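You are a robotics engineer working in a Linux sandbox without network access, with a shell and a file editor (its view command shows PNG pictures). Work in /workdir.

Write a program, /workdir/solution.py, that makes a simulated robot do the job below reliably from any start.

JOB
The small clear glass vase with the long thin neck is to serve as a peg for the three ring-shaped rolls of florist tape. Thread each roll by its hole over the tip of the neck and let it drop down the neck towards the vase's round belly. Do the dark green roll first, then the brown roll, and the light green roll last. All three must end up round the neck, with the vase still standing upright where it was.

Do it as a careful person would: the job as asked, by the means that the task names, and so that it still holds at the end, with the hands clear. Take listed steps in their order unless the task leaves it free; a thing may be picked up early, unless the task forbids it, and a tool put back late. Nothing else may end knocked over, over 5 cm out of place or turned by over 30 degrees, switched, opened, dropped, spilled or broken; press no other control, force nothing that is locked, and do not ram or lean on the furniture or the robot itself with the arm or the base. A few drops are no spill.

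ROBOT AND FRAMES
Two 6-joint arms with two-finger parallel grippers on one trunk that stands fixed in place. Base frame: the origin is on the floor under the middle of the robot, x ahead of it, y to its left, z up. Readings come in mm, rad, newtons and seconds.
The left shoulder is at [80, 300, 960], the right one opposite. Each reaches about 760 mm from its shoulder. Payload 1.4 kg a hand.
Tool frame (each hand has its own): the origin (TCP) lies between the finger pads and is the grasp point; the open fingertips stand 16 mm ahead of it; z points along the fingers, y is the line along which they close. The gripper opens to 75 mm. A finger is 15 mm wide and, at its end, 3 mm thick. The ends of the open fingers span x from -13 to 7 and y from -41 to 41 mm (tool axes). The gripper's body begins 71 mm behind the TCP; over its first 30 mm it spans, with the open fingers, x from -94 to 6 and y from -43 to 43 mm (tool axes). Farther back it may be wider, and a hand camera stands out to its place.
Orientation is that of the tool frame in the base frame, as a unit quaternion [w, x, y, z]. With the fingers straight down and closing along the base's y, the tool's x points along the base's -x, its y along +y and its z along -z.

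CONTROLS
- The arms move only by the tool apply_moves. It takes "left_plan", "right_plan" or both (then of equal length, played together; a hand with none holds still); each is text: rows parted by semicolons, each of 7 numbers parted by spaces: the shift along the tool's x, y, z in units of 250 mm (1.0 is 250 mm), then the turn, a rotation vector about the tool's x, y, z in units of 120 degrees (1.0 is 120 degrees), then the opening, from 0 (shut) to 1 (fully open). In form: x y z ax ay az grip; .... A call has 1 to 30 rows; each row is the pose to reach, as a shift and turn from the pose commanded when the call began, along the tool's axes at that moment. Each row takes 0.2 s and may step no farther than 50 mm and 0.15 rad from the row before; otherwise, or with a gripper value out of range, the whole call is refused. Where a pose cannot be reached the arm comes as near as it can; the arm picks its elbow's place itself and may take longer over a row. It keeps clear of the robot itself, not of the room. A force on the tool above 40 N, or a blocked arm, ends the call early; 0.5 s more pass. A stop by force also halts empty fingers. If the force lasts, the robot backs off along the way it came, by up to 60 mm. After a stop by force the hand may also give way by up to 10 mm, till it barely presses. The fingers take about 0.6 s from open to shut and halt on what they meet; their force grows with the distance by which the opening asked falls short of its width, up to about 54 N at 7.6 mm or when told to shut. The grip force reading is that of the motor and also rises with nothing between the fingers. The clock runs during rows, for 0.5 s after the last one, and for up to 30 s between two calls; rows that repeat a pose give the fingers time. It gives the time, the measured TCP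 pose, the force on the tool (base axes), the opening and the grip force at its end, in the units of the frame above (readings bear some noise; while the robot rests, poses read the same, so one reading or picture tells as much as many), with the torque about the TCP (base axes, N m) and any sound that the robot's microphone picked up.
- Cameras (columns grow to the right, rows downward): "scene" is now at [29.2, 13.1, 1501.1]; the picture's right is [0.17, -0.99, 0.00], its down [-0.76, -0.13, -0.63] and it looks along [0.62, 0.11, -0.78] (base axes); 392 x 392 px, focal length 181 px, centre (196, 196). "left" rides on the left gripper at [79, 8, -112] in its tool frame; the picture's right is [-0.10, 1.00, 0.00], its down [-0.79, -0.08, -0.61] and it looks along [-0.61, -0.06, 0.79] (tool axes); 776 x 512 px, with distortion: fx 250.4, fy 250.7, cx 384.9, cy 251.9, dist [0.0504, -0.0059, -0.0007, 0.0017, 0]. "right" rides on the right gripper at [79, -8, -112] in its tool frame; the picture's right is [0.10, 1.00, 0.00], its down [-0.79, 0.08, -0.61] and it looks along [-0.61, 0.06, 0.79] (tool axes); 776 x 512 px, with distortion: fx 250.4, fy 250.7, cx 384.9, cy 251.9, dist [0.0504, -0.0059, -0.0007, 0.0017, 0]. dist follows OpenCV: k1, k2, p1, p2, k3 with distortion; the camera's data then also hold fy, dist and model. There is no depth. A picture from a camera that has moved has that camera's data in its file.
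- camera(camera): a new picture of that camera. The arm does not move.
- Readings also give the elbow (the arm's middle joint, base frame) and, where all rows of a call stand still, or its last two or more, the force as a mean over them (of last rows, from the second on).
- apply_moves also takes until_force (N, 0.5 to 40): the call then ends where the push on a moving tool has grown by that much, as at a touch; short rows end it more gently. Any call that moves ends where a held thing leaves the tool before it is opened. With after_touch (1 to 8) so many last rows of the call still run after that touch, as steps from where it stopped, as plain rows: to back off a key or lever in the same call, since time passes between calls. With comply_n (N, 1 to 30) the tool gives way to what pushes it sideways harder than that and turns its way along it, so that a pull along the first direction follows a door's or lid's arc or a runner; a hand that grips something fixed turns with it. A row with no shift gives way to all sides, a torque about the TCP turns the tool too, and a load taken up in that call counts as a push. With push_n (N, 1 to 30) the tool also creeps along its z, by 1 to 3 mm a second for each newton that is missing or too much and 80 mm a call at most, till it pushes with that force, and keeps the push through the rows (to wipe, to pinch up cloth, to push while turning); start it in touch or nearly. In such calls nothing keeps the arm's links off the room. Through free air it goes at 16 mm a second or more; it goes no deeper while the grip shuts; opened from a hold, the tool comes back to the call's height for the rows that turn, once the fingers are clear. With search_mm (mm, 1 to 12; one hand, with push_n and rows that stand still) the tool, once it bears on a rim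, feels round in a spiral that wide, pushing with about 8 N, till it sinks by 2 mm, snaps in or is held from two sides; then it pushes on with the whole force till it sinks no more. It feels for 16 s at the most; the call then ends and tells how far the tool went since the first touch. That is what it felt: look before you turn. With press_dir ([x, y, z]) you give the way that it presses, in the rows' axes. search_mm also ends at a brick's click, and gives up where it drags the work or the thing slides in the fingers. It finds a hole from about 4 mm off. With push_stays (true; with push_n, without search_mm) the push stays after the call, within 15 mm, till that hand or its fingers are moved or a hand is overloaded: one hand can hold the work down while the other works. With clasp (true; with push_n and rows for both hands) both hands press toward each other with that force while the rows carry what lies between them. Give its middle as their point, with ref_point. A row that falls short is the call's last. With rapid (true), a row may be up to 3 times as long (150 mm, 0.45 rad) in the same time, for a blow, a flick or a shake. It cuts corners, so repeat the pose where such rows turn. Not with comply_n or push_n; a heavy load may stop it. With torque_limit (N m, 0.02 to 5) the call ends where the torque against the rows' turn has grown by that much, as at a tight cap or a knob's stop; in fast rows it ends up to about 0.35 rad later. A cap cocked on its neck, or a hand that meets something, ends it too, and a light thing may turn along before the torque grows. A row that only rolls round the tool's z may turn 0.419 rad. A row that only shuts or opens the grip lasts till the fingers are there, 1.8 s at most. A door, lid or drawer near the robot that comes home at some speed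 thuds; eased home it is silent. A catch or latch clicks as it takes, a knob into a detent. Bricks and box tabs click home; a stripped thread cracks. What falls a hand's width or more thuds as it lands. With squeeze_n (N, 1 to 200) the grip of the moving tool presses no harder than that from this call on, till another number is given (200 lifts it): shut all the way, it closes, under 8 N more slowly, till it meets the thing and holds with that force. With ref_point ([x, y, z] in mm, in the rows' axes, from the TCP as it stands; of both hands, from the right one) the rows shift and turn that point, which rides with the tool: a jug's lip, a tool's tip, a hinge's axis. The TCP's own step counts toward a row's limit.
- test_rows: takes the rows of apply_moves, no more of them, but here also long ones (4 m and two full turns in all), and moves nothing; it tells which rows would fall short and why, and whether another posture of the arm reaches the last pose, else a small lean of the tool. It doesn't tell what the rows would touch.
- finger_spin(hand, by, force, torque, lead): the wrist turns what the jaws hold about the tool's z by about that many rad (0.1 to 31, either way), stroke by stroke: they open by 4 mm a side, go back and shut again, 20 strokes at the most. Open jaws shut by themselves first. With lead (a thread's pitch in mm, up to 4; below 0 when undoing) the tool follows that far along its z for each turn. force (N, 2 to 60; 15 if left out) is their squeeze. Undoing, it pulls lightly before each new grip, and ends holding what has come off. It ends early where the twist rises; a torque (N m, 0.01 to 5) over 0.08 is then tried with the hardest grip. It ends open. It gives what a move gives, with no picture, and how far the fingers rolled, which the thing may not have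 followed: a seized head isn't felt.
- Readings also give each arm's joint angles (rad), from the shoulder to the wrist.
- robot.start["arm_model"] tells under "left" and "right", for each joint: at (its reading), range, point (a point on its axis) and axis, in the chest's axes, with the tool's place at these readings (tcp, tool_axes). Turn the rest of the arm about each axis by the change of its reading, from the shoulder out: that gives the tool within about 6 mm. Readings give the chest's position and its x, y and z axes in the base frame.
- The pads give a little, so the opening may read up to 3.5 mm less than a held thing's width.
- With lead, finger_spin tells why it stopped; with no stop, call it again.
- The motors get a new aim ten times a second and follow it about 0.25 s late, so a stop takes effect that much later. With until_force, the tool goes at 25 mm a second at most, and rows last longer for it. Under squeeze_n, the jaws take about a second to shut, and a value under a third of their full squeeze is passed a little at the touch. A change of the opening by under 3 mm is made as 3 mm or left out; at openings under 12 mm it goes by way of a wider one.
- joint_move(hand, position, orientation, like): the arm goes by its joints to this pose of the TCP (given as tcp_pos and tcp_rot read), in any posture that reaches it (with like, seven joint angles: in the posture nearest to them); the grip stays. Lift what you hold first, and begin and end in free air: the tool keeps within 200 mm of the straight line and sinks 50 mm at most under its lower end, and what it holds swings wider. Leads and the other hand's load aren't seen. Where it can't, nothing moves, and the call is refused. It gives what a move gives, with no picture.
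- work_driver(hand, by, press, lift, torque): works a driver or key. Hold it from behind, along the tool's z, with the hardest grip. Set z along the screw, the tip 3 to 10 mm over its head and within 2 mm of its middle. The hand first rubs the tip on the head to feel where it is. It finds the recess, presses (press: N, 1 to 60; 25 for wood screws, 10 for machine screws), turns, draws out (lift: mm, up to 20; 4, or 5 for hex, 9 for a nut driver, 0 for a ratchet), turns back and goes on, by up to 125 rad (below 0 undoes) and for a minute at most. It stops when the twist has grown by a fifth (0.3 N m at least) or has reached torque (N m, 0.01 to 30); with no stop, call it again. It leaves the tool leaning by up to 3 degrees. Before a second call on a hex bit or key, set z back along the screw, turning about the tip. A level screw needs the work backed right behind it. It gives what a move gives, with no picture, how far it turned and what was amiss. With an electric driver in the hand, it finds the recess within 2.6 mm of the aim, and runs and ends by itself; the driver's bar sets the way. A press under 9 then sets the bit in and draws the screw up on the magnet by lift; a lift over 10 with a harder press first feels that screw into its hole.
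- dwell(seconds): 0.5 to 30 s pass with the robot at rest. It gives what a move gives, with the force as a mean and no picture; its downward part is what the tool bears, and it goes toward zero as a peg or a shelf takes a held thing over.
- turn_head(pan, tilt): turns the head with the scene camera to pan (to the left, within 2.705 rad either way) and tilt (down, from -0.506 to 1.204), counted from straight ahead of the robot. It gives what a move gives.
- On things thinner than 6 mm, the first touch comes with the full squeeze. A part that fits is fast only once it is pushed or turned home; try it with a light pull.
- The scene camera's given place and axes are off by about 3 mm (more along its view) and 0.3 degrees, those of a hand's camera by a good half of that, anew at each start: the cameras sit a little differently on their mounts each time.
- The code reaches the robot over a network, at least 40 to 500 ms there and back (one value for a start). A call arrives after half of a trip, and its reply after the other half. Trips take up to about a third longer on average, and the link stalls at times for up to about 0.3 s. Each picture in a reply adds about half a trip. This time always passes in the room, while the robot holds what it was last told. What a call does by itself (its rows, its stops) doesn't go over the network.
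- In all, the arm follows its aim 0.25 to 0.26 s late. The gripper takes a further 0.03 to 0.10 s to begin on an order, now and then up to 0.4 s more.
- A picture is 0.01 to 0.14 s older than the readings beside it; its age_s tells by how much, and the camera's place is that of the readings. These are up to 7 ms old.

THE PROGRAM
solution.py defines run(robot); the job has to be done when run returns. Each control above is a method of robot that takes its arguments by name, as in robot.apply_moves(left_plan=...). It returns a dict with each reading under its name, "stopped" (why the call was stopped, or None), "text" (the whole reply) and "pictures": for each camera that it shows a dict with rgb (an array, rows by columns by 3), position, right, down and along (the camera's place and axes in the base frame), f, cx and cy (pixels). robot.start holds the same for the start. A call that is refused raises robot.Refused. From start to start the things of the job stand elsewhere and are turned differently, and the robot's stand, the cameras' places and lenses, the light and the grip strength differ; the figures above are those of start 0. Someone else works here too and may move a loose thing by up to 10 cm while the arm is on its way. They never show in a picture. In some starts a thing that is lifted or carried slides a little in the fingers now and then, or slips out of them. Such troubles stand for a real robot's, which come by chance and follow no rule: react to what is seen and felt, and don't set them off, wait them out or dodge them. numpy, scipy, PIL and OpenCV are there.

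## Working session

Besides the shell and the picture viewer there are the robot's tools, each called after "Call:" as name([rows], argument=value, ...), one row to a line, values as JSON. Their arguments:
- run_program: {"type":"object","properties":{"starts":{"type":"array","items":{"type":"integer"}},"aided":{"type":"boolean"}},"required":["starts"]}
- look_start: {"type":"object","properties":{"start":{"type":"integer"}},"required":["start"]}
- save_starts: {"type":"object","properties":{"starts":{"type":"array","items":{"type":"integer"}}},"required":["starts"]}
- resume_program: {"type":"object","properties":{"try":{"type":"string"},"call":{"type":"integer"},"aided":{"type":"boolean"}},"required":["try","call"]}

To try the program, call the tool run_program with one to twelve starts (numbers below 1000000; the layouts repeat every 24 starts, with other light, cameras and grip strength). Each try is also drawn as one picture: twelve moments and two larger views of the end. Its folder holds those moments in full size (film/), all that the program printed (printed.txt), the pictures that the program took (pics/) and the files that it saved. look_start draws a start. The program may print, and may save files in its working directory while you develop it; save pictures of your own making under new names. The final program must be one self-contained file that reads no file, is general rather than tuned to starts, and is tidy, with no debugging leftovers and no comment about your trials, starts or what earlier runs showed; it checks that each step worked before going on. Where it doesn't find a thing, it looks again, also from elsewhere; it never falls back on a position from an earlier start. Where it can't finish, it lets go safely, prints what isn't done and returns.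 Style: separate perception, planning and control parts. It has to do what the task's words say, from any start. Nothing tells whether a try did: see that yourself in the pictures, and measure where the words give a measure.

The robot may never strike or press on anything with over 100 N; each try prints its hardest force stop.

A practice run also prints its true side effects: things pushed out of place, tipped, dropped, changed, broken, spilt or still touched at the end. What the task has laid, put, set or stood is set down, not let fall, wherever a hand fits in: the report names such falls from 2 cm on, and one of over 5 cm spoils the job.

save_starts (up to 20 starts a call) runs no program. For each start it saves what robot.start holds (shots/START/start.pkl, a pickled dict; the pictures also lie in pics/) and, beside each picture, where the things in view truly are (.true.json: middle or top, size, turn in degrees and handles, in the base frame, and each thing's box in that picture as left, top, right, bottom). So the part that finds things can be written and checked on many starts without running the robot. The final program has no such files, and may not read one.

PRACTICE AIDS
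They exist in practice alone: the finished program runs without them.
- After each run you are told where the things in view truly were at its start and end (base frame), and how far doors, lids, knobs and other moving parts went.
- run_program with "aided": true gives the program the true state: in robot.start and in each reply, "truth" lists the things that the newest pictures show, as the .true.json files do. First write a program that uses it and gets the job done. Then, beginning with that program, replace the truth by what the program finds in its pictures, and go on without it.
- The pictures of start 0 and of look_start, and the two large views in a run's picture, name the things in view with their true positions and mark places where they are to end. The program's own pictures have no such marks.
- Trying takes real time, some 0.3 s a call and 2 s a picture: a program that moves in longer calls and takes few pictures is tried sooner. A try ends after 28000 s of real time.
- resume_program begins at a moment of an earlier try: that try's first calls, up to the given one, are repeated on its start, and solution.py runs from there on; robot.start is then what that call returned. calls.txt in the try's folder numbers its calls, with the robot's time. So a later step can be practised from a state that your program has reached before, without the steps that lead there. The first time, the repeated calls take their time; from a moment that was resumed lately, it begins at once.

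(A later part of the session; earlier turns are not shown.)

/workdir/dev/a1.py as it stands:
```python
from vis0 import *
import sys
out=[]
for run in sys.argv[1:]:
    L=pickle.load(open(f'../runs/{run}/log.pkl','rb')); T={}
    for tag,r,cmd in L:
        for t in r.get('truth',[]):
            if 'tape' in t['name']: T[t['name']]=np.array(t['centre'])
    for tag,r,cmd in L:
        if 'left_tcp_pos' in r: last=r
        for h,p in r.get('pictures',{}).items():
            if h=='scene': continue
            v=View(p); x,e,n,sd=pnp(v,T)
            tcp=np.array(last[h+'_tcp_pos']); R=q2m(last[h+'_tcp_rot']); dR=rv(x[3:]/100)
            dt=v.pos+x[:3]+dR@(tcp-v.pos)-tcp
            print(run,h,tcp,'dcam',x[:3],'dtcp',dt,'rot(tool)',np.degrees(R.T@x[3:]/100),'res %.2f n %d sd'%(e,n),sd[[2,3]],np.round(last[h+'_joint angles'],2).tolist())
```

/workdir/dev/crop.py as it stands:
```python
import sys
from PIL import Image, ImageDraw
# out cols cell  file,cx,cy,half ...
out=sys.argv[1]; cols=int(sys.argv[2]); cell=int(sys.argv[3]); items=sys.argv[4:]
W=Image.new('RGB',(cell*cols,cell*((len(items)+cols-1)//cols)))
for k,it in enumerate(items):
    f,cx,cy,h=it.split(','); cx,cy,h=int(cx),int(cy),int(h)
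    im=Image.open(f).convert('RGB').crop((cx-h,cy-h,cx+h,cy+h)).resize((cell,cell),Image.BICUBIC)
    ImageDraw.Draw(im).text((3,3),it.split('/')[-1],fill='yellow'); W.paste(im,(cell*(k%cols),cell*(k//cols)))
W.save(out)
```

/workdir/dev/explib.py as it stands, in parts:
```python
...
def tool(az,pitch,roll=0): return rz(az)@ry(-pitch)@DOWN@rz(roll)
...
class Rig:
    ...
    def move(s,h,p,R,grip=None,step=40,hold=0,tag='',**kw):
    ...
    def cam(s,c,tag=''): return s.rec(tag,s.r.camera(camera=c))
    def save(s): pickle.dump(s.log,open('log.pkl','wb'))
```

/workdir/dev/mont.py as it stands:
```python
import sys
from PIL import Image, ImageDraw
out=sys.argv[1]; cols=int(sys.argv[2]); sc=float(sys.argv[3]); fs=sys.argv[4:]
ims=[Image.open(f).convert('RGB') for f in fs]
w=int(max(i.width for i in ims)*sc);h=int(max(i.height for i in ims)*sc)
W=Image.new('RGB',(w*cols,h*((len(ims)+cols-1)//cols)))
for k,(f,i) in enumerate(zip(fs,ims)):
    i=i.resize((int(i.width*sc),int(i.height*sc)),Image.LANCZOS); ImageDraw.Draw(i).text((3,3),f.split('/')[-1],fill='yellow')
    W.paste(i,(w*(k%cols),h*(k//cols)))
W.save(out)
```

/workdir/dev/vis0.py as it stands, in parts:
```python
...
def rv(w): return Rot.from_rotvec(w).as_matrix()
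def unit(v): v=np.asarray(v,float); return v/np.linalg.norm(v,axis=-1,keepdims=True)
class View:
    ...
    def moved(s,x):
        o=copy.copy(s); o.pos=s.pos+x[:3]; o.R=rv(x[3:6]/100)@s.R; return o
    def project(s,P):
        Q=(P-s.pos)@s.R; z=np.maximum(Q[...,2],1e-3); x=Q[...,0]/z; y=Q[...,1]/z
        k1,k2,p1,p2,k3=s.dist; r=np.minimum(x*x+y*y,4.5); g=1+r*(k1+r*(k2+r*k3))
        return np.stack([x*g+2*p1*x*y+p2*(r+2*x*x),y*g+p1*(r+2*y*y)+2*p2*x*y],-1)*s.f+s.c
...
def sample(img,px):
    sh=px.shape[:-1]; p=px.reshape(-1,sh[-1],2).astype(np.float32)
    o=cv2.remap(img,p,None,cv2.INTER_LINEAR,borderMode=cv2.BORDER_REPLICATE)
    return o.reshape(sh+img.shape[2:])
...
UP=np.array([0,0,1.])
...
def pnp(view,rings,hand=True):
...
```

```bash
cd /workdir/dev; python3 a1.py 003_start0 | cut -c1-150; cat > a2.py <<'E'
from vis0 import *
tiles=[]
def rect(v,base,sc=4):
    d=unit(np.cross(UP,base-v.pos)); u,z=np.meshgrid(np.arange(-45,45,1/sc),np.arange(170,-20,-1/sc))
    P=base+u[...,None]*d+z[...,None]*UP
    im=np.clip(255*(sample(v.img,v.project(P))/255)**0.7,0,255).astype(np.uint8)
    for zz in range(0,161,10):
        y=int((170-zz)*sc); cv2.line(im,(0,y),(12,y),(255,255,0)); cv2.putText(im,str(zz),(12,y+4),0,0.35,(255,255,0))
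    for uu in range(-40,41,10): cv2.line(im,((uu+45)*sc,0),((uu+45)*sc,15),(255,255,0))
    print('elev',np.degrees(np.arctan2(v.pos[2]-835,np.linalg.norm((v.pos-base)[:2]))),'dist',np.linalg.norm((v.pos-base)[:2]),v.pos)
    return im
for run,idx in [('003_start0',[('left',1)]),('004_start2',[('right',5),('left',5)]),('004_start12',[('left',5)])]:
    L=pickle.load(open(f'../runs/{run}/log.pkl','rb')); T={};pics={'left':[],'right':[],'scene':[]}
    for tag,r,cmd in L:
        for t in r.get('truth',[]):
            if 'tape' in t['name']: T[t['name']]=np.array(t['centre'])
            if 'vase' in t['name'] and t['centre'][2]==835: base=np.array(t['centre'])-[0,0,75]
        for h,p in r.get('pictures',{}).items(): pics[h].append(p)
    for h,i in idx:
        v=View(pics[h][i]); x,*_=pnp(v,T); tiles.append(rect(v.moved(x),base))
cv2.imwrite('/tmp/a.png',np.hstack(tiles)[...,::-1])
E
python3 a2.py
```

```text
003_start0 right [ 483.2 -102.8  887.4] dcam [ 2.2 -2.6  1.9] dtcp [-0.9 -5.6 -4.6] rot(tool) [ 1.4  3.1 -1. ] res 0.27 n 500 sd [0.6 0.2] [0.44, 0.56
003_start0 right [524.7 -91.8 819.3] dcam [ 2.7 -3.2  1.9] dtcp [-0.9 -5.8 -5.1] rot(tool) [ 1.2  3.4 -1.1] res 0.30 n 335 sd [0.5 0.2] [0.42, 0.81, 0
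003_start0 right [526.1 -91.4 811.7] dcam [ 1.7 -5.5 -0.7] dtcp [-0.9 -6.2 -9. ] rot(tool) [ 0.7  3.5 -1.3] res 0.34 n 242 sd [0.4 0.2] [0.42, 0.67, 0
003_start0 left [418.6 152.1 862.1] dcam [-7.4 -1.8 -1.6] dtcp [-2.8 -1.6  1.2] rot(tool) [ 0.2 -1.3 -3.2] res 0.23 n 325 sd [2.  0.7] [0.37, 0.4, 0.0
003_start0 right [608.6 -54.5 961.3] dcam [-0. -0. -0.] dtcp [0. 0. 0.] rot(tool) [-0.  0.  0.] res 9.00 n 0 sd [30. 10.] [0.42, 0.56, 0.0, 1.84, -0.6
003_start0 right [679.4 -24.2 947. ] dcam [-0. -0. -0.] dtcp [ 0. -0.  0.] rot(tool) [-0.  0.  0.] res 9.00 n 0 sd [30. 10.] [0.42, 0.85, 0.0, 1.39, -
003_start0 left [516.2 140.4 901.4] dcam [-5.  -2.9  3.2] dtcp [-3.2 -1.9  5.6] rot(tool) [ 0.6 -0.9 -2.3] res 0.17 n 398 sd [1.1 0.3] [0.25, 0.41, 0.
003_start0 right [622.3 -46.2 950.2] dcam [-0. -0. -0.] dtcp [0. 0. 0.] rot(tool) [0. 0. 0.] res 9.00 n 0 sd [30. 10.] [0.32, 0.81, 0.0, 1.84, -1.07, 
003_start0 left [516.6 140.5 901.6] dcam [-6.1 -2.9  2.2] dtcp [-4.  -1.6  4.9] rot(tool) [ 0.6 -1.  -2.5] res 0.20 n 403 sd [1.2 0.3] [0.25, 0.41, 0.
003_start0 right [650.9 -36.3 935.6] dcam [-0. -0. -0.] dtcp [0. 0. 0.] rot(tool) [0. 0. 0.] res 9.00 n 0 sd [30. 10.] [0.33, 0.94, 0.0, 1.67, -1.05, 
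003_start0 left [516.7 140.5 901.7] dcam [-5.9 -3.1  2.3] dtcp [-3.8 -1.9  5. ] rot(tool) [ 0.6 -1.  -2.5] res 0.23 n 400 sd [1.3 0.3] [0.24, 0.41, 0.
elev 14.347823491822265 dist 366.6131028208873 [422.5 239.  928.8]
elev 4.735167589345277 dist 371.3666595909399 [ 336.  -158.4  865.8]
elev 5.256773726224112 dist 369.46048284978025 [337.2 164.5 869. ]
elev 4.648210243805861 dist 415.26306012833527 [335.1 161.1 868.8]
```

View /tmp/a.png

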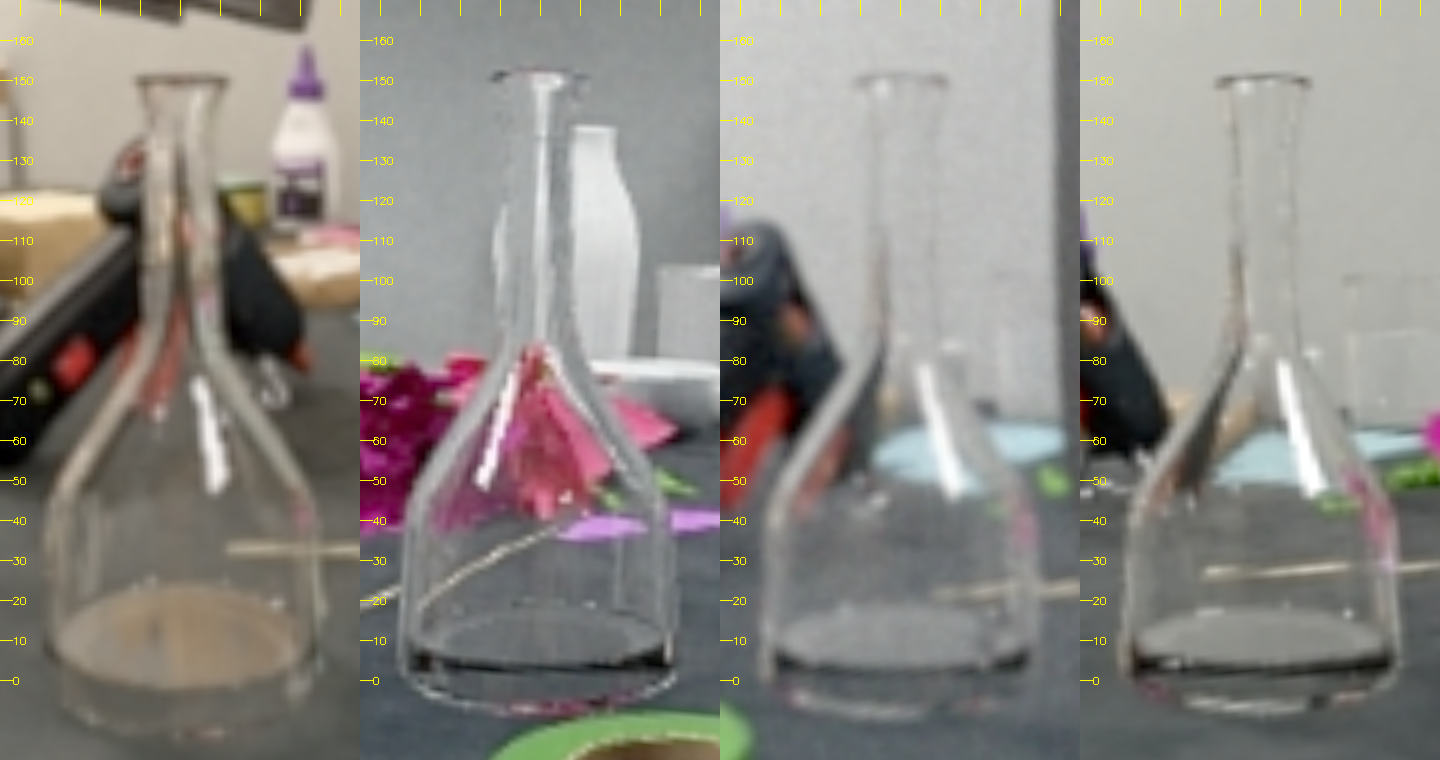

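```bash
cd /workdir/dev; cat > e3.py <<'E'
def run(robot):
    g=Rig(robot)
    try:
        g.move('left',[330,280,980],tool(-10,30),tag='park')
        g.move('right',[500,-120,950],tool(0,45),tag='show')
        g.move('left',[400,40,1000],tool(-75,40),tag='show'); g.cam('left','show')
        g.move('left',[400,40,1040],tool(-75,40),tag='show'); g.cam('left','show')
        g.move('right',[560,-120,980],tool(0,90),tag='show'); g.cam('left','show')
        g.move('right',[560,-120,980],tool(0,90,90),tag='show'); g.cam('left','show')
        g.move('right',[560,-120,980],tool(0,90,-90),tag='show'); g.cam('left','show'); g.cam('scene')
        g.move('left',[330,280,980],tool(-10,30),tag='park')
        g.move('right',[400,-400,1000],tool(-20,55),tag='wall')
        for w in [1,0.66,0.33,0.0]:
            g.move('right',[400,-400,1000],tool(-20,55),grip=w,hold=3,tag='wall'); g.cam('right','wall')
    finally: g.save()
E
cat explib.py e3.py > ../solution.py
```

```text
(no output)
```

Call:
run_program(starts=[12])

```text
start 12: the program ran to its end; ended at 32 s after 23 calls; force stops 0; side effects: none; picture: runs/005_start12/film.png
truly, at the start (base frame, mm): dark green florist tape middle [537.0, -163.0, 766.0], turned 59.0 degrees; bud vase middle [699.0, -39.0, 835.0], turned -167.0 degrees; florist tape middle [529.0, -19.0, 766.0], turned -55.0 degrees; light green florist tape middle [594.0, 109.0, 766.0], turned 111.0 degrees
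truly, at the end (base frame, mm): dark green florist tape middle [537.0, -163.0, 766.0], turned 59.0 degrees; bud vase middle [699.0, -39.0, 835.0], turned -167.0 degrees; florist tape middle [529.0, -19.0, 766.0], turned -55.0 degrees; light green florist tape middle [594.0, 109.0, 766.0], turned 111.0 degrees; crepe petal middle [717.0, 282.0, 761.0], its own corners [[691.0, 270.0, 762.0], [731.0, 261.0, 762.0], [737.0, 297.0, 762.0], [696.0, 302.0, 761.0]], 100% lying open; glue gun cord middle [768.0, -524.0, 768.0]
truly, parts that move: glue gun trigger turns from 0 (shut) to 18 (open) degrees: -0 at the start, -0 to -0 on the way, -0 at the end; glue gun switch turns from -12 (shut) to 12 (open) degrees: -12 at the start, -12 to -12 on the way, -12 at the end; wire stand turns from 0 (shut) to 95 (open) degrees: 0.1 at the start, 0.1 to 0.1 on the way, 0.1 at the end
park left t 1.6 cmd [330. 280. 980.] err [1.4 2.5 1. ] rot [0.1 0.4 0.9] F [1.0, 0.9, 2.7] w 75.1 stop None [] 0.8s
show right t 3.4 cmd [ 500. -120.  950.] err [-0.2 -1.2  4.1] rot [ 0.5 -0.2 -0. ] F [1.5, -0.6, 2.6] w 75.1 stop None [] 0.8s
show left t 5.9 cmd [ 400.   40. 1000.] err [-0.6  2.7  2.7] rot [-0.  -0.3  0.7] F [-7.6, 3.7, -4.4] w 75.1 stop None [] 1.0s
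show left t 6.9 cmd [ 400.   40. 1040.] err [-0.5  2.6  3. ] rot [-0.  -0.6  0.6] F [-4.2, 0.8, -3.7] w 75.1 stop None [] 0.4s
show right t 9.1 cmd [ 560. -120.  980.] err [-0.2  0.5  5.8] rot [ 0.6 -0.3 -0.1] F [-2.0, -2.2, 3.6] w 75.1 stop None [] 0.9s
show right t 12.5 cmd [ 560. -120.  980.] err [0.7 1.2 5. ] rot [-0.1 -0.5 -0.1] F [0.2, 0.3, 2.3] w 75.1 stop None [] 1.4s
show right t 18.4 cmd [ 560. -120.  980.] err [-0.6 -2.3  1. ] rot [-0. -0.  0.] F [-3.8, -2.7, 2.6] w 75.1 stop None [] 2.3s
park left t 21.1 cmd [330. 280. 980.] err [ 2.7 -0.8  1.2] rot [ 0.1 -0.2 -0.7] F [2.2, 0.7, -1.3] w 75.1 stop None [] 1.0s
wall right t 24.7 cmd [ 400. -400. 1000.] err [-1.  -0.9 -5.3] rot [-0.2  0.5  0.1] F [4.3, -0.7, 0.9] w 75.1 stop None [] 1.3s
wall right t 26.1 cmd [ 400. -400. 1000.] err [-1.  -0.9 -5. ] rot [-0.3  0.5  0. ] F [2.2, -0.2, -0.8] w 75.1 stop None [] 0.5s
wall right t 27.9 cmd [ 400. -400. 1000.] err [-1.  -0.9 -4.9] rot [-0.2  0.6  0.1] F [2.0, -0.3, -0.8] w 50.0 stop None [] 0.5s
wall right t 29.7 cmd [ 400. -400. 1000.] err [-1.  -0.8 -4.8] rot [-0.2  0.6  0.1] F [0.4, 0.0, -1.5] w 25.0 stop None [] 0.5s
wall right t 31.6 cmd [ 400. -400. 1000.] err [-1.  -0.8 -5.1] rot [-0.2  0.6  0.1] F [1.5, 0.4, -1.3] w 0.0 stop None [] 0.5s
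```

```bash
cd /workdir/runs/005_start12/pics; L=($(ls *_left.png)); R=($(ls *_right.png)); python3 ../../../dev/crop.py /tmp/a.png 3 480 ${L[1]},400,200,160 ${L[2]},400,200,160 ${L[3]},400,200,160 ${L[4]},400,200,160 ${L[5]},400,200,160 ${R[1]},390,290,200
```

```text
(no output)
```

View /tmp/a.png

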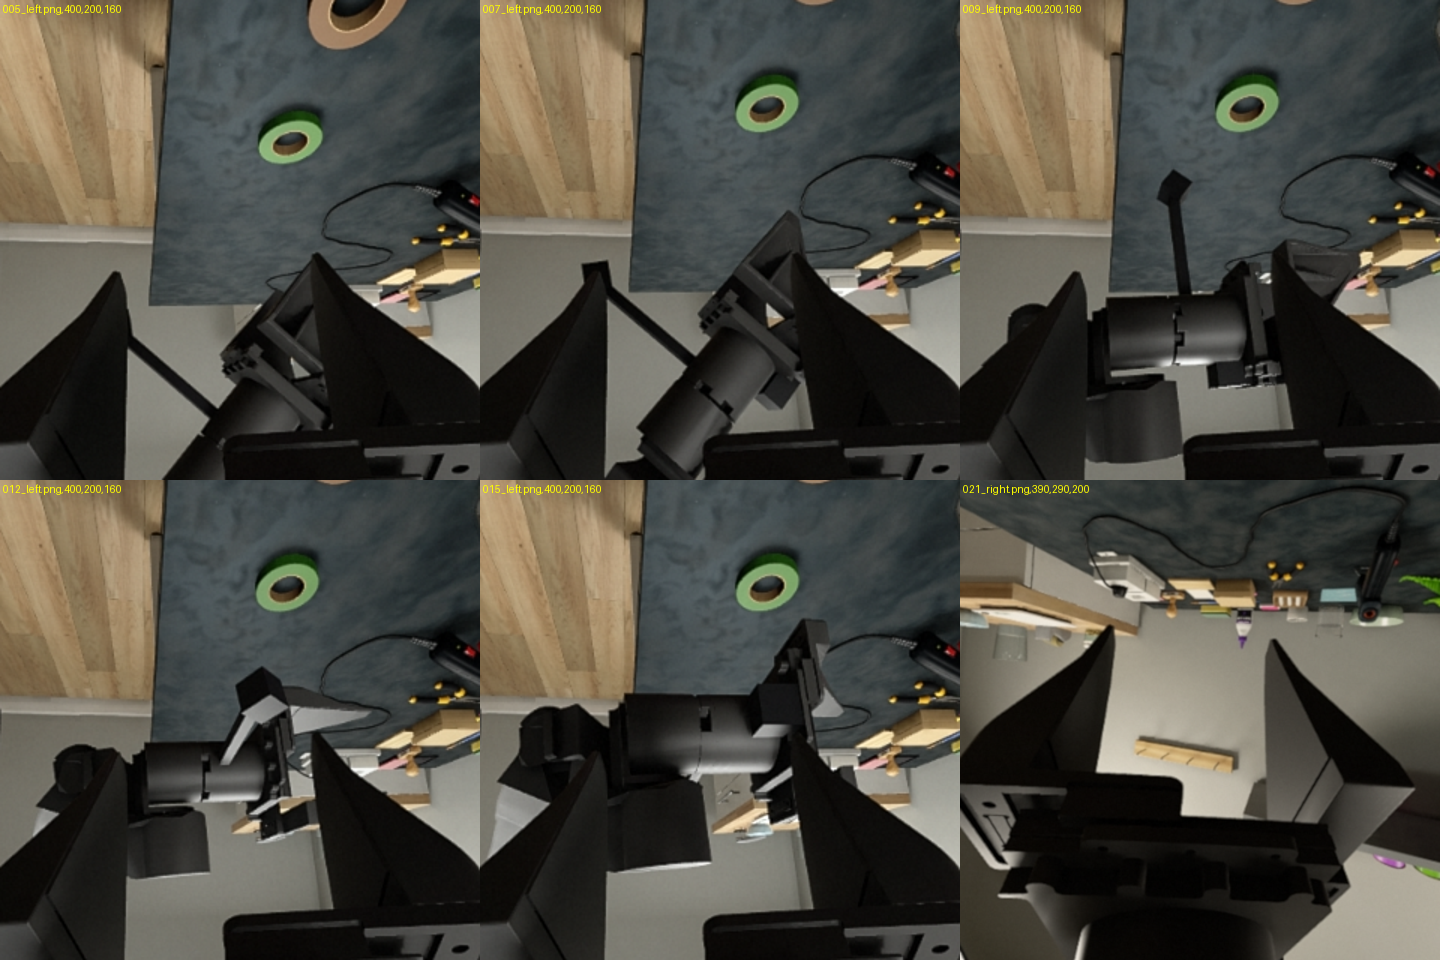

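```bash
cd /workdir/dev; cat > kin0.py <<'E'
from vis0 import *
J=[0,1,3,4,5,6]
class Chain:
    def __init__(s,start,h):
        m=start['arm_model'][h]; c=np.array(start['chest position']); A=np.array(start['chest axes']).T
        s.q0=np.array(m['at'])[J]; s.pt=np.array(m['point'])[J]@A.T+c; s.ax=unit(np.array(m['axis'])[J]@A.T)
        s.tcp=A@m['tcp']+c; s.R0=Rot.from_matrix(A@np.array(m['tool_axes']).T).as_matrix(); s.rng=np.array(m['range'])[J]
    def fk(s,q):
        R=np.eye(3);t=np.zeros(3);P=[];W=[]
        for p,a,d in zip(s.pt,s.ax,q-s.q0):
            P.append(R@p+t);W.append(R@a); E=rv(a*d); t=t+R@(p-E@p); R=R@E
        p=R@s.tcp+t; W=np.array(W); s.P=np.array(P); s.W=W
        return p,R@s.R0,np.r_[np.cross(W,p-s.P).T,W.T]
    def ik(s,p,R,q):
        for _ in range(20):
            a,B,Jc=s.fk(q); e=np.r_[p-a,Rot.from_matrix(R@B.T).as_rotvec()]
            q=q+np.clip(np.linalg.solve(Jc,e),-.3,.3)
        return q
E
cat > a3.py <<'E'
from kin0 import *
np.set_printoptions(precision=1,suppress=True,linewidth=200)
for run,s in [('003_start0',0),('005_start12',12)]:
    st=pickle.load(open(f'../shots/{s}/start.pkl','rb')); L=pickle.load(open(f'../runs/{run}/log.pkl','rb'))
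    h='right'; C=Chain(st,h); qp=C.q0; cp=None
    for tag,r,cmd in L:
        if 'clock' not in r or cmd[h] is cp: continue
        cp=cmd[h]
        q=np.array(r[h+'_joint angles'])[J]; p,R,_=C.fk(q)
        qc=C.ik(*cmd[h],q)
        print(tag.ljust(8),'fkerr',p-r[h+'_tcp_pos'],'move',np.round((q-qp)*1000),'lag mrad',(qc-q)*1000); qp=q
for run,s in [('004_start2',2)]:
    st=pickle.load(open(f'../shots/{s}/start.pkl','rb')); L=pickle.load(open(f'../runs/{run}/log.pkl','rb'))
    h='right'; C=Chain(st,h); q0=None
    for tag,r,cmd in L:
        if not tag.startswith('st'): continue
        q=np.array(r[h+'_joint angles'])[J]; qc=C.ik(*cmd[h],q)
        if q0 is None: q0,qc0=q,qc
        print(tag.ljust(14),'cmd',np.round((qc-qc0)*1000),'meas',np.round((q-q0)*1000))
E
python3 a3.py
```

```text
above    fkerr [ 0.4 -0.2  0. ] move [-239.  449.  -31. -842.   15. -662.] lag mrad [ -4.5  11.  -10.5  -5.1 -10.1  -2.9]
near     fkerr [ 0.3 -0.1 -0.2] move [ -16.  245. -131. -117.   -7.  -14.] lag mrad [ -4.7  10.3  -5.   -7.  -10.   -3.6]
near40   fkerr [ 0.6 -0.1  0.8] move [  -2. -142.  387. -499.   -4.    1.] lag mrad [ -2.9 -11.2   8.4  -6.7  -6.5  -4.5]
up       fkerr [-0.1 -0.2 -0.4] move [  -3.  -64. -415.  384.   -5.   -6.] lag mrad [  2.9  -0.5 -10.5   9.3  -0.1   3.2]
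vase80   fkerr [ 0.2 -0.4  0.3] move [    3.   -40.   515. -1105.     5.     1.] lag mrad [-0.1 15.9  9.7 -8.3 -5.   2. ]
over80   fkerr [-0.2  0.5  0.9] move [  -1.  286. -449.  166.   -2.    0.] lag mrad [  0.9  17.9 -13.5  10.   -3.    2. ]
back     fkerr [-0.2 -0.2  0. ] move [   1. -260.  449. -160.    2.    0.] lag mrad [ -0.1 -10.1   9.7 -14.3  -5.    2. ]
roll+    fkerr [ 0.3 -0.3  0.5] move [ -97.  220.    5. -402. -108. 1562.] lag mrad [  0.2  16.5 -11.7 -17.    6.3  10.8]
roll+    fkerr [ 0.  -0.3  0.1] move [   3.  131. -171.   21.   10.    6.] lag mrad [  3.2  18.3 -16.1   4.6   2.3   4.8]
park     fkerr [ 0.2 -0.2  0.5] move [-1. -1. -1.  1.  1.  1.] lag mrad [ 1.1  0.9  1.4 -0.4 -1.  -1.2]
show     fkerr [ 0.1 -0.   0.3] move [   26.   196.   204. -1129.   312.   -91.] lag mrad [ 5.1 10.8  0.8 -4.8  7.4 -3.6]
show     fkerr [0.2 0.5 0.4] move [   30.    96.   451. -1390.   175.  -342.] lag mrad [ -1.1  13.6   4.5 -11.3   0.5  -7.1]
show     fkerr [ 0.4 -0.4  0.5] move [-107.   97.  113. -212. -103. 1559.] lag mrad [-1.9  9.4  7.5 -8.1 -4.3  4.7]
show     fkerr [ 0.3 -0.7  0.3] move [  197.   100.  -178.    87.   195. -3135.] lag mrad [ 5.6  9.2 -8.6 -0.7  5.2 -1.9]
wall     fkerr [-0.2 -0.1 -0.5] move [-846. -925.  189. 1358. -511. 1614.] lag mrad [  2.6  -6.1 -13.    9.8  -0.3   7.5]
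wall     fkerr [-0.2  0.2 -0.1] move [ 2. -2.  0.  0.  2.  0.] lag mrad [  0.6  -4.1 -13.    9.8  -2.3   7.5]
wall     fkerr [-0.2  0.2 -0.2] move [0. 0. 0. 0. 0. 0.] lag mrad [  0.6  -4.1 -13.    9.8  -2.3   7.5]
wall     fkerr [-0.2  0.1 -0.3] move [0. 0. 0. 0. 0. 0.] lag mrad [  0.6  -4.1 -13.    9.8  -2.3   7.5]
wall     fkerr [0.3 0.  0.8] move [ 0.  0. -2.  0.  0.  0.] lag mrad [  0.6  -4.1 -11.    9.8  -2.3   7.5]
st             cmd [0. 0. 0. 0. 0. 0.] meas [0. 0. 0. 0. 0. 0.]
st[0, 0, -2]   cmd [ 0.  2.  5. -7.  0.  0.] meas [ 0.  7. -2. -5.  0.  0.]
st[0, 0, -2]   cmd [  0.   5.  10. -15.   0.   0.] meas [  0.   9.  -2. -15.   0.   0.]
st[0, 0, -2]   cmd [  0.   8.  14. -22.   0.  -0.] meas [ -2.  14.   0. -22.   0.   0.]
st[0, 0, -2]   cmd [  0.  10.  19. -29.   0.   0.] meas [  0.  18.   0. -33.   0.   0.]
st[0, 0, -2]   cmd [  0.  13.  24. -36.   0.  -0.] meas [  0.  21.   1. -38.   0.   0.]
st[0, 0, -2]   cmd [ -0.  16.  28. -44.  -0.  -0.] meas [  0.  21.   8. -45.   0.   0.]
st[0, 0, 2]    cmd [ -0.  13.  24. -36.  -0.  -0.] meas [  0.  21.   8. -45.   0.   0.]
st[0, 0, 2]    cmd [  0.  10.  19. -29.   0.   0.] meas [  0.  21.   8. -45.   0.   0.]
st[0, 0, 2]    cmd [  0.   8.  14. -22.  -0.   0.] meas [  0.  21.   8. -41.   0.   0.]
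st[0, 0, 2]    cmd [  0.   5.  10. -15.   0.  -0.] meas [  0.  21.   3. -34.   0.   0.]
st[0, 0, 2]    cmd [-0.  2.  5. -7. -0. -0.] meas [  0.  21.   1. -29.   0.   0.]
st[0, 0, 2]    cmd [ 0.  0. -0. -0.  0. -0.] meas [  0.  21.  -4. -20.   0.   0.]
st[0, 0, 2]    cmd [ 0. -2. -5.  7.  0. -0.] meas [  0.  21.  -9. -13.   0.   0.]
st[0, 0, 2]    cmd [  0.  -5. -10.  15.   0.   0.] meas [  0.  21. -13.  -6.   0.   0.]
st[0, 2, 0]    cmd [  4.  -3. -13.  15.   4.   2.] meas [  3.  21. -16.  -5.   5.   0.]
st[0, 2, 0]    cmd [  9.  -1. -15.  16.   8.   4.] meas [  7.  21. -20.  -3.   7.   0.]
st[0, 2, 0]    cmd [ 13.   1. -18.  17.  12.   6.] meas [ 12.  21. -25.  -1.  11.   0.]
st[0, 2, 0]    cmd [ 18.   3. -21.  18.  16.   8.] meas [ 17.  21. -25.  -1.  16.   1.]
st[0, -2, 0]   cmd [ 13.   1. -18.  17.  12.   6.] meas [ 17.  21. -25.  -1.  14.   0.]
st[0, -2, 0]   cmd [  9.  -1. -15.  16.   8.   4.] meas [ 14.  21. -25.  -1.  14.   0.]
st[0, -2, 0]   cmd [  4.  -3. -13.  15.   4.   2.] meas [ 12.  21. -25.  -1.  12.   0.]
st[0, -2, 0]   cmd [  0.  -5. -10.  15.  -0.   0.] meas [  7.  19. -23.  -1.   9.   0.]
st[0, -2, 0]   cmd [-5. -7. -7. 14. -4. -2.] meas [  2.  19. -21.  -1.   4.  -2.]
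st[0, -2, 0]   cmd [-9. -9. -4. 13. -8. -4.] meas [ -4.  19. -20.  -1.   0.  -4.]
st[2, 0, 0]    cmd [-10.  -2. -14.  16.  -9.  -4.] meas [ -4.  19. -21.  -1.  -2.  -4.]
st[2, 0, 0]    cmd [-11.   5. -24.  19. -10.  -5.] meas [ -5.  19. -21.  -1.  -3.  -4.]
st[2, 0, 0]    cmd [-13.  12. -34.  22. -11.  -5.] meas [ -5.  21. -30.  -1.  -3.  -4.]
st[2, 0, 0]    cmd [-14.  19. -45.  25. -12.  -6.] meas [ -5.  21. -37.  -1.  -3.  -4.]
st[2, 0, 0]    cmd [-15.  26. -55.  28. -14.  -6.] meas [ -9.  28. -47.   0.  -5.  -6.]
st[-2, 0, 0]   cmd [-14.  19. -45.  25. -12.  -6.] meas [ -9.  28. -47.   0.  -5.  -6.]
st[-2, 0, 0]   cmd [-13.  12. -34.  22. -11.  -5.] meas [ -7.  28. -46.   0.  -5.  -6.]
st[-2, 0, 0]   cmd [-11.   5. -24.  19. -10.  -5.] meas [ -7.  26. -39.  -1.  -5.  -6.]
st[-2, 0, 0]   cmd [-10.  -2. -14.  16.  -9.  -4.] meas [ -7.  25. -28.  -1.  -5.  -6.]
st[-2, 0, 0]   cmd [-9. -9. -4. 13. -8. -4.] meas [ -7.  19. -21.  -1.  -5.  -6.]
st[-2, 0, 0]   cmd [ -8. -16.   5.  10.  -7.  -3.] meas [ -5.  14. -13.  -1.  -5.  -6.]
```

```bash
cd /workdir
cd dev; cat > p0_head.py <<'E'
"""Thread three rolls of florist tape over the neck of a glass bud vase.

One hand grips a roll across its diameter and carries it over the vase, while the camera of the
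other hand watches from the side. The arms' readings are some millimetres and degrees off, so all
fine moves are steered by what the cameras measure between fingers, roll and vase.

Lengths are in mm and places in the base frame, unless a name says otherwise.
"""
import copy
from collections import namedtuple

import cv2
import numpy as np
from scipy.optimize import least_squares
from scipy.spatial.transform import Rotation

# ------------------------------------------------------------------------------------------------
# What is known beforehand: the bench, the things and the gripper
# ------------------------------------------------------------------------------------------------

TABLE_Z = 760.0
ROLLS = ("dark green", "brown", "light green")
ROLL_RADIUS, HOLE_RADIUS, ROLL_THICKNESS = 34.0, 18.2, 12.0
ROLL_Z = TABLE_Z + ROLL_THICKNESS / 2

# Height over the foot and outer radius of the vase.
VASE_PROFILE = np.array([(0, 31), (6, 34), (18, 34.5), (43, 33.5), (50, 30.5), (80, 11),
                         (92, 8.5), (120, 8), (135, 9), (150, 12)], float)
VASE_HEIGHT = VASE_PROFILE[-1, 0]
SEAT_HEIGHT = 75.0      # middle of the lowest roll over the foot, as it rests on the belly

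HANDS = ("left", "right")
SIDE = {"left": 1, "right": -1}
FULL_OPENING = 75.0
UP = np.array([0.0, 0.0, 1.0])


class StepFailed(Exception):
    """A step could not be done or could not be confirmed."""


E
cat > p1_geom.py <<'E'
# ------------------------------------------------------------------------------------------------
# Geometry
# ------------------------------------------------------------------------------------------------

def norm(v):
    return np.linalg.norm(v, axis=-1)


def unit(v):
    v = np.asarray(v, float)
    return v / np.maximum(norm(v), 1e-9)[..., None]


def turn(vector):
    """Rotation matrix of a rotation vector."""
    angle = np.linalg.norm(vector)
    x, y, z = np.asarray(vector) / max(angle, 1e-12)
    cross = np.array([[0, -z, y], [z, 0, -x], [-y, x, 0]])
    return np.eye(3) + np.sin(angle) * cross + (1 - np.cos(angle)) * cross @ cross


def turn_vector(matrix):
    return Rotation.from_matrix(matrix).as_rotvec()


def heading(azimuth):
    """Level unit vector at an azimuth in degrees."""
    return np.array([np.cos(np.radians(azimuth)), np.sin(np.radians(azimuth)), 0.0])


def azimuth_of(v):
    return np.degrees(np.arctan2(v[1], v[0]))


def level_distance(a, b):
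    return norm((np.asarray(a) - b)[..., :2])


def tool_rotation(azimuth, pitch):
    """Fingers closing level, raised by pitch degrees from straight down toward the azimuth."""
    return turn(UP * np.radians(azimuth)) @ turn([0, np.pi - np.radians(pitch), 0])


class Pose(namedtuple("Pose", "pos rot")):
    def to_base(self, points):
        return self.pos + np.asarray(points, float) @ self.rot.T

    def to_local(self, points):
        return (np.asarray(points, float) - self.pos) @ self.rot

    def shifted(self, by):
        return Pose(self.pos + by, self.rot)

    def toward(self, other, share):
        return Pose(self.pos + share * (other.pos - self.pos),
                    turn(share * turn_vector(other.rot @ self.rot.T)) @ self.rot)


def pose_with(point, place, rot):
    """The tool's pose of orientation rot that puts a point of the tool frame at a place."""
    return Pose(place - rot @ point, rot)


class Chain:
    """Kinematics of one arm, from the model that the robot gives."""

    JOINTS = [0, 1, 3, 4, 5, 6]
    SEED = np.array([0.3, 0.6, 1.6, 0.1, 1.57, 0.0])
    MARGIN = 0.06           # kept from the joints' ends
    LEAST_BEND = 0.55       # of the elbow, which is straight at about 0.24 rad

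    def __init__(self, start, hand):
        model = start["arm_model"][hand]
        chest = Pose(np.array(start["chest position"]), np.array(start["chest axes"]).T)
        self.home = np.array(model["at"])[self.JOINTS]
        self.points = chest.to_base(np.array(model["point"])[self.JOINTS])
        self.axes = unit(np.array(model["axis"])[self.JOINTS] @ chest.rot.T)
        axes = Rotation.from_matrix(chest.rot @ np.array(model["tool_axes"]).T).as_matrix()
        self.tool = Pose(chest.to_base(model["tcp"]), axes)
        self.low, self.high = np.array(model["range"])[self.JOINTS].T + [[self.MARGIN], [-self.MARGIN]]
        self.low[2] = self.LEAST_BEND
        self.base = self.points[0]

    def forward(self, joints):
        """The tool's pose and its Jacobian (shift over turn)."""
        rot, shift, points, axes = np.eye(3), np.zeros(3), [], []
        for point, axis, angle in zip(self.points, self.axes, joints - self.home):
            points.append(rot @ point + shift)
            axes.append(rot @ axis)
            step = turn(axis * angle)
            shift, rot = shift + rot @ (point - step @ point), rot @ step
        pose = Pose(rot @ self.tool.pos + shift, rot @ self.tool.rot)
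        return pose, np.hstack([np.cross(axes, pose.pos - points), axes]).T

    def inverse(self, pose, seed=SEED):
        """The joints that come nearest to a pose, and by how many mm they miss it."""
        joints, weight = np.array(seed, float), np.array([1, 1, 1, 300, 300, 300])
        for _ in range(30):
            now, jacobian = self.forward(joints)
            error = weight * np.r_[pose.pos - now.pos, turn_vector(pose.rot @ now.rot.T)]
            if norm(error) < 0.02:
                break
            jacobian = jacobian * weight[:, None]
            step = np.linalg.solve(jacobian.T @ jacobian + 25 * np.eye(6), jacobian.T @ error)
            joints += step * min(1, 0.4 / abs(step).max())
            joints[2] = max(joints[2], 0.3)
        return joints, norm(error)

    def reaches(self, pose):
        joints, miss = self.inverse(pose)
        return miss < 0.5 and (joints > self.low).all() and (joints < self.high).all()

    def bearing(self, place):
        return azimuth_of(place - self.base)


E
cat > p4_arm.py <<'E'
# ------------------------------------------------------------------------------------------------
# Control
# ------------------------------------------------------------------------------------------------

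class Arm:
    """Moves one arm to true poses, allowing for its joints' friction and their reading errors."""

    PLAY = np.array([3.5, 12, 11, 8, 5, 5]) / 1000      # how far a joint trails its command, rad

    def __init__(self, robot, hand):
        self.robot, self.hand = robot, hand
        self.chain = Chain(robot.start, hand)
        self.errors = JointErrors(self.chain)
        self.take_readings(robot.start)
        self.command = self.joints.copy()
        self.droop = np.zeros(6)
        self.opening = min(1.0, self.width / FULL_OPENING)
        self.grip_setting = {}
        picture = View(robot.start["pictures"][hand]).pose
        read = self.chain.forward(self.joints)[0]
        self.mount = Pose(read.to_local(picture.pos), read.rot.T @ picture.rot)

    def take_readings(self, reply):
        w, x, y, z = reply[self.hand + "_tcp_rot"]
        read = Pose(np.array(reply[self.hand + "_tcp_pos"], float),
                    Rotation.from_quat([x, y, z, w]).as_matrix())
        seed = np.array(reply[self.hand + "_joint angles"])[Chain.JOINTS]
        self.joints = self.chain.inverse(read, seed)[0]
        self.width = reply[self.hand + "_grip_width"]

    @property
    def pose(self):
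        return self.chain.forward(self.joints + self.errors.at(self.joints))[0]

    def look(self):
        """A new picture of the hand's camera, placed where the camera is believed to be."""
        view = View(self.robot.camera(camera=self.hand)["pictures"][self.hand])
        return view.placed(self.camera_pose())

    def camera_pose(self):
        pose = self.pose
        return Pose(pose.to_base(self.mount.pos), pose.rot @ self.mount.rot)

    def move(self, *poses, step=35.0):
        """Go through the poses in straight lines, step mm a row. False if a force stopped it."""
        joints, last, path = self.joints + self.errors.at(self.joints), self.pose, []
        for pose in poses:
            rows = int(np.ceil(max(norm(pose.pos - last.pos) / step,
                                   norm(turn_vector(pose.rot @ last.rot.T)) / 0.11, 1)))
            for share in np.arange(1, rows + 1) / rows:
                joints = self.chain.inverse(last.toward(pose, share), joints)[0]
                joints = np.clip(joints, self.chain.low - 0.03, self.chain.high + 0.03)
                path.append(joints - self.errors.at(joints))
            last = pose
        commands, lead, before = [], self.command - self.joints - self.droop, self.joints
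        for joints in path:
            travel = joints - before
            lead = np.where(abs(travel) > 0.001, np.sign(travel) * self.PLAY, lead)
            commands.append(joints + self.droop + lead)
            before = joints
        moved = abs(path[-1] - self.joints) > 0.002
        if not self.send(commands + commands[-1:]):
            return False
        self.droop += 0.5 * moved * np.clip(path[-1] - self.joints, -0.02, 0.02)
        return True

    def set_opening(self, opening, rows=4, **options):
        self.opening = opening
        self.send([self.command] * rows, **options)

    def send(self, commands, **options):
        """Play joint commands as rows of apply_moves."""
        rows = []
        for before, joints in zip([self.command] + commands, commands):
            a, b = self.chain.forward(before)[0], self.chain.forward(joints)[0]
            parts = int(max(norm(b.pos - a.pos) / 48, norm(turn_vector(b.rot @ a.rot.T)) / 0.14)) + 1
            rows += [before + (joints - before) * (k + 1) / parts for k in range(parts)]
        for first in range(0, len(rows), 30):
            origin, lines = self.chain.forward(self.command)[0], []
            for joints in rows[first:first + 30]:
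                pose = self.chain.forward(joints)[0]
                numbers = [*origin.to_local(pose.pos) / 250,
                           *turn_vector(origin.rot.T @ pose.rot) / np.radians(120), self.opening]
                lines.append(" ".join(f"{n:.6f}" for n in numbers))
            reply = self.robot.apply_moves(**{self.hand + "_plan": "; ".join(lines)}, **options)
            self.take_readings(reply)
            if reply["stopped"] or "out of reach" in reply["text"]:
                self.command = self.joints.copy()
                return False
            self.command = joints
        return True


E
cat > pv_tmp.py <<'E'
class View:
    def __init__(self, picture):
        axes = np.array([picture["right"], picture["down"], picture["along"]]).T
        self.pose = Pose(np.array(picture["position"], float), Rotation.from_matrix(axes).as_matrix())
    def placed(self,p): return self
class JointErrors:
    def __init__(self,c): pass
    def at(self,q): return np.zeros(6)
E
cat > devlog.py <<'E'

import pickle as _pickle
class _Logged:
    def __init__(s,r): s._r=r; s.log=[('start',{},r.start)]; s.start=r.start; s.Refused=r.Refused
    def note(s,tag,**k): s.log.append(('note:'+tag,k,{}))
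    def __getattr__(s,n):
        f=getattr(s._r,n)
        def g(**k):
            r=f(**k); s.log.append((n,k,r)); return r
        return g
_run=run
np.set_printoptions(precision=1,suppress=True,linewidth=200)
def run(robot):
    L=_Logged(robot)
    try: _run(L)
    finally:
        for n,k,r in L.log:
            for p in r.get('pictures',{}).values():
                if isinstance(p['rgb'],np.ndarray): p['rgb']=cv2.imencode('.png',p['rgb'])[1].tobytes()
        _pickle.dump(L.log,open('log.pkl','wb'))
E
cat > e4.py <<'E'
def run(robot):
    A={h:Arm(robot,h) for h in HANDS}
    def go(h,p,az,th,tag):
        s=SIDE[h]; t=Pose(np.array([p[0],p[1]*s,p[2]],float),tool_rotation(az*s,th)); a=A[h]
        assert a.chain.reaches(t),(tag,)
        ok=a.move(t); 
        if not ok or norm(a.pose.pos-t.pos)>4: print(tag,h,ok,a.pose.pos-t.pos)
        robot.note(tag,hand=h); a.look()
    for h in HANDS: go(h,(400,400,1010),5,62,'wall')
    for pan in [0,0.6,-0.6]:
        robot.turn_head(pan=pan,tilt=0.85); robot.note('scene'); robot.camera(camera='scene')
    T={t['name']:np.array(t['centre']) for r in robot.log for t in r[2].get('truth',[])}
    v=T['bud vase']
    for h in HANDS:
        go(h,(400,170,970),-30,12,'survey')
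        go(h,(470,130,950),-30,32,'survey2')
        s=SIDE[h]
        az=-58
        for th,dz,d in [(48,970,260),(66,925,260)]:
            rot=tool_rotation(az*s,th); cam=v-heading(az*s)*d; cam[2]=dz
            t=pose_with(A[h].mount.pos,cam,rot); k=az
            while not A[h].chain.reaches(t):
                k+=4; rot=tool_rotation(k*s,th); cam=v-heading(k*s)*d; cam[2]=dz; t=pose_with(A[h].mount.pos,cam,rot)
            go(h,(t.pos[0],t.pos[1]*s,t.pos[2]),k,th,'observe')
        go(h,(400,400,1010),5,62,'wall')
E
cat p0_head.py p1_geom.py pv_tmp.py p4_arm.py e4.py devlog.py > ../solution.py
```

```text
(no output)
```

Call:
run_program(starts=[96,97], aided=true)

```text
start 96: the program ran to its end; ended at 42 s after 30 calls; force stops 0; side effects: none; picture: runs/006_start96/film.png
truly, at the start (base frame, mm): dark green florist tape middle [547.0, -82.0, 766.0], turned 172.0 degrees; bud vase middle [680.0, -22.0, 835.0], turned 40.0 degrees; florist tape middle [417.0, -48.0, 766.0], turned -52.0 degrees; light green florist tape middle [407.0, 47.0, 766.0], turned 88.0 degrees
truly, at the end (base frame, mm): dark green florist tape middle [547.0, -82.0, 766.0], turned 172.0 degrees; bud vase middle [680.0, -22.0, 835.0], turned 40.0 degrees; florist tape middle [417.0, -48.0, 766.0], turned -52.0 degrees; light green florist tape middle [407.0, 47.0, 766.0], turned 88.0 degrees; crepe petal middle [654.0, 462.0, 761.0], its own corners [[641.0, 437.0, 762.0], [677.0, 454.0, 762.0], [660.0, 486.0, 762.0], [626.0, 465.0, 762.0]], 100% lying open; crepe petal middle [667.0, 332.0, 761.0], its own corners [[641.0, 320.0, 762.0], [681.0, 311.0, 762.0], [687.0, 347.0, 762.0], [646.0, 352.0, 761.0]], 100% lying open; crepe petal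 middle [678.0, 392.0, 762.0], its own corners [[658.0, 372.0, 762.0], [698.0, 378.0, 761.0], [691.0, 412.0, 761.0], [652.0, 403.0, 762.0]], 100% lying open; glue gun cord middle [718.0, -474.0, 768.0]; crepe petal middle [692.0, 527.0, 761.0], its own corners [[667.0, 514.0, 762.0], [707.0, 508.0, 762.0], [711.0, 542.0, 762.0], [670.0, 545.0, 761.0]], 100% lying open; crepe petal middle [763.0, 456.0, 761.0], its own corners [[741.0, 438.0, 762.0], [782.0, 439.0, 762.0], [778.0, 475.0, 762.0], [738.0, 470.0, 761.0]], 100% lying open
truly, parts that move: glue gun trigger turns from 0 (shut) to 18 (open) degrees: -0 at the start, -0 to -0 on the way, -0 at the end; glue gun switch turns from -12 (shut) to 12 (open) degrees: -12 at the start, -12 to -12 on the way, -12 at the end; wire stand turns from 0 (shut) to 95 (open) degrees: 0.1 at the start, 0.1 to 0.1 on the way, 0.1 at the end; pliers handle turns from 0 (shut) to 24 (open) degrees: 12 at the start, 12 to 12 on the way, 12 at the end
observe left True [0.5 0.8 4.2]
observe right True [ 2.5 -2.3  2.9]

start 97: the program ran to its end; ended at 33 s after 30 calls; force stops 0; side effects: none; picture: runs/006_start97/film.png
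truly, at the start (base frame, mm): dark green florist tape middle [499.0, -50.0, 766.0], turned -163.0 degrees; bud vase middle [661.0, 79.0, 835.0], turned 176.0 degrees; florist tape middle [485.0, 78.0, 766.0], turned 144.0 degrees; light green florist tape middle [572.0, 225.0, 766.0], turned -16.0 degrees
truly, at the end (base frame, mm): dark green florist tape middle [499.0, -50.0, 766.0], turned -163.0 degrees; bud vase middle [661.0, 79.0, 835.0], turned 176.0 degrees; florist tape middle [485.0, 78.0, 766.0], turned 144.0 degrees; light green florist tape middle [572.0, 225.0, 766.0], turned -16.0 degrees; crepe petal middle [667.0, 382.0, 761.0], its own corners [[641.0, 370.0, 762.0], [681.0, 361.0, 762.0], [687.0, 397.0, 762.0], [646.0, 402.0, 761.0]], 100% lying open; crepe petal middle [654.0, 512.0, 761.0], its own corners [[641.0, 487.0, 762.0], [677.0, 504.0, 762.0], [660.0, 536.0, 762.0], [626.0, 515.0, 762.0]], 100% lying open; crepe petal middle [678.0, 442.0, 762.0], its own corners [[658.0, 422.0, 762.0], [698.0, 428.0, 761.0], [691.0, 462.0, 761.0], [652.0, 453.0, 762.0]], 100% lying open; glue gun cord middle [718.0, -424.0, 768.0]; crepe petal middle [692.0, 577.0, 761.0], its own corners [[667.0, 564.0, 762.0], [707.0, 558.0, 762.0], [711.0, 592.0, 762.0], [670.0, 595.0, 761.0]], 100% lying open
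truly, parts that move: glue gun trigger turns from 0 (shut) to 18 (open) degrees: -0 at the start, -0 to -0 on the way, -0 at the end; glue gun switch turns from -12 (shut) to 12 (open) degrees: -12 at the start, -12 to -12 on the way, -12 at the end; wire stand turns from 0 (shut) to 95 (open) degrees: 0.1 at the start, 0.1 to 0.1 on the way, 0.1 at the end
wall left True [-0.2  0.  -4. ]
wall right True [ 0.4 -0.2  5.2]
```

```bash
cd /workdir/runs/006_start96/pics; L=($(ls *_left.png)); R=($(ls *_right.png)); python3 ../../../dev/mont.py /tmp/a.png 3 0.66 ${L[@]:1:5} ${R[@]:1:5} $(ls *_scene.png | tail -3 | head -2)
```

```text
(no output)
```

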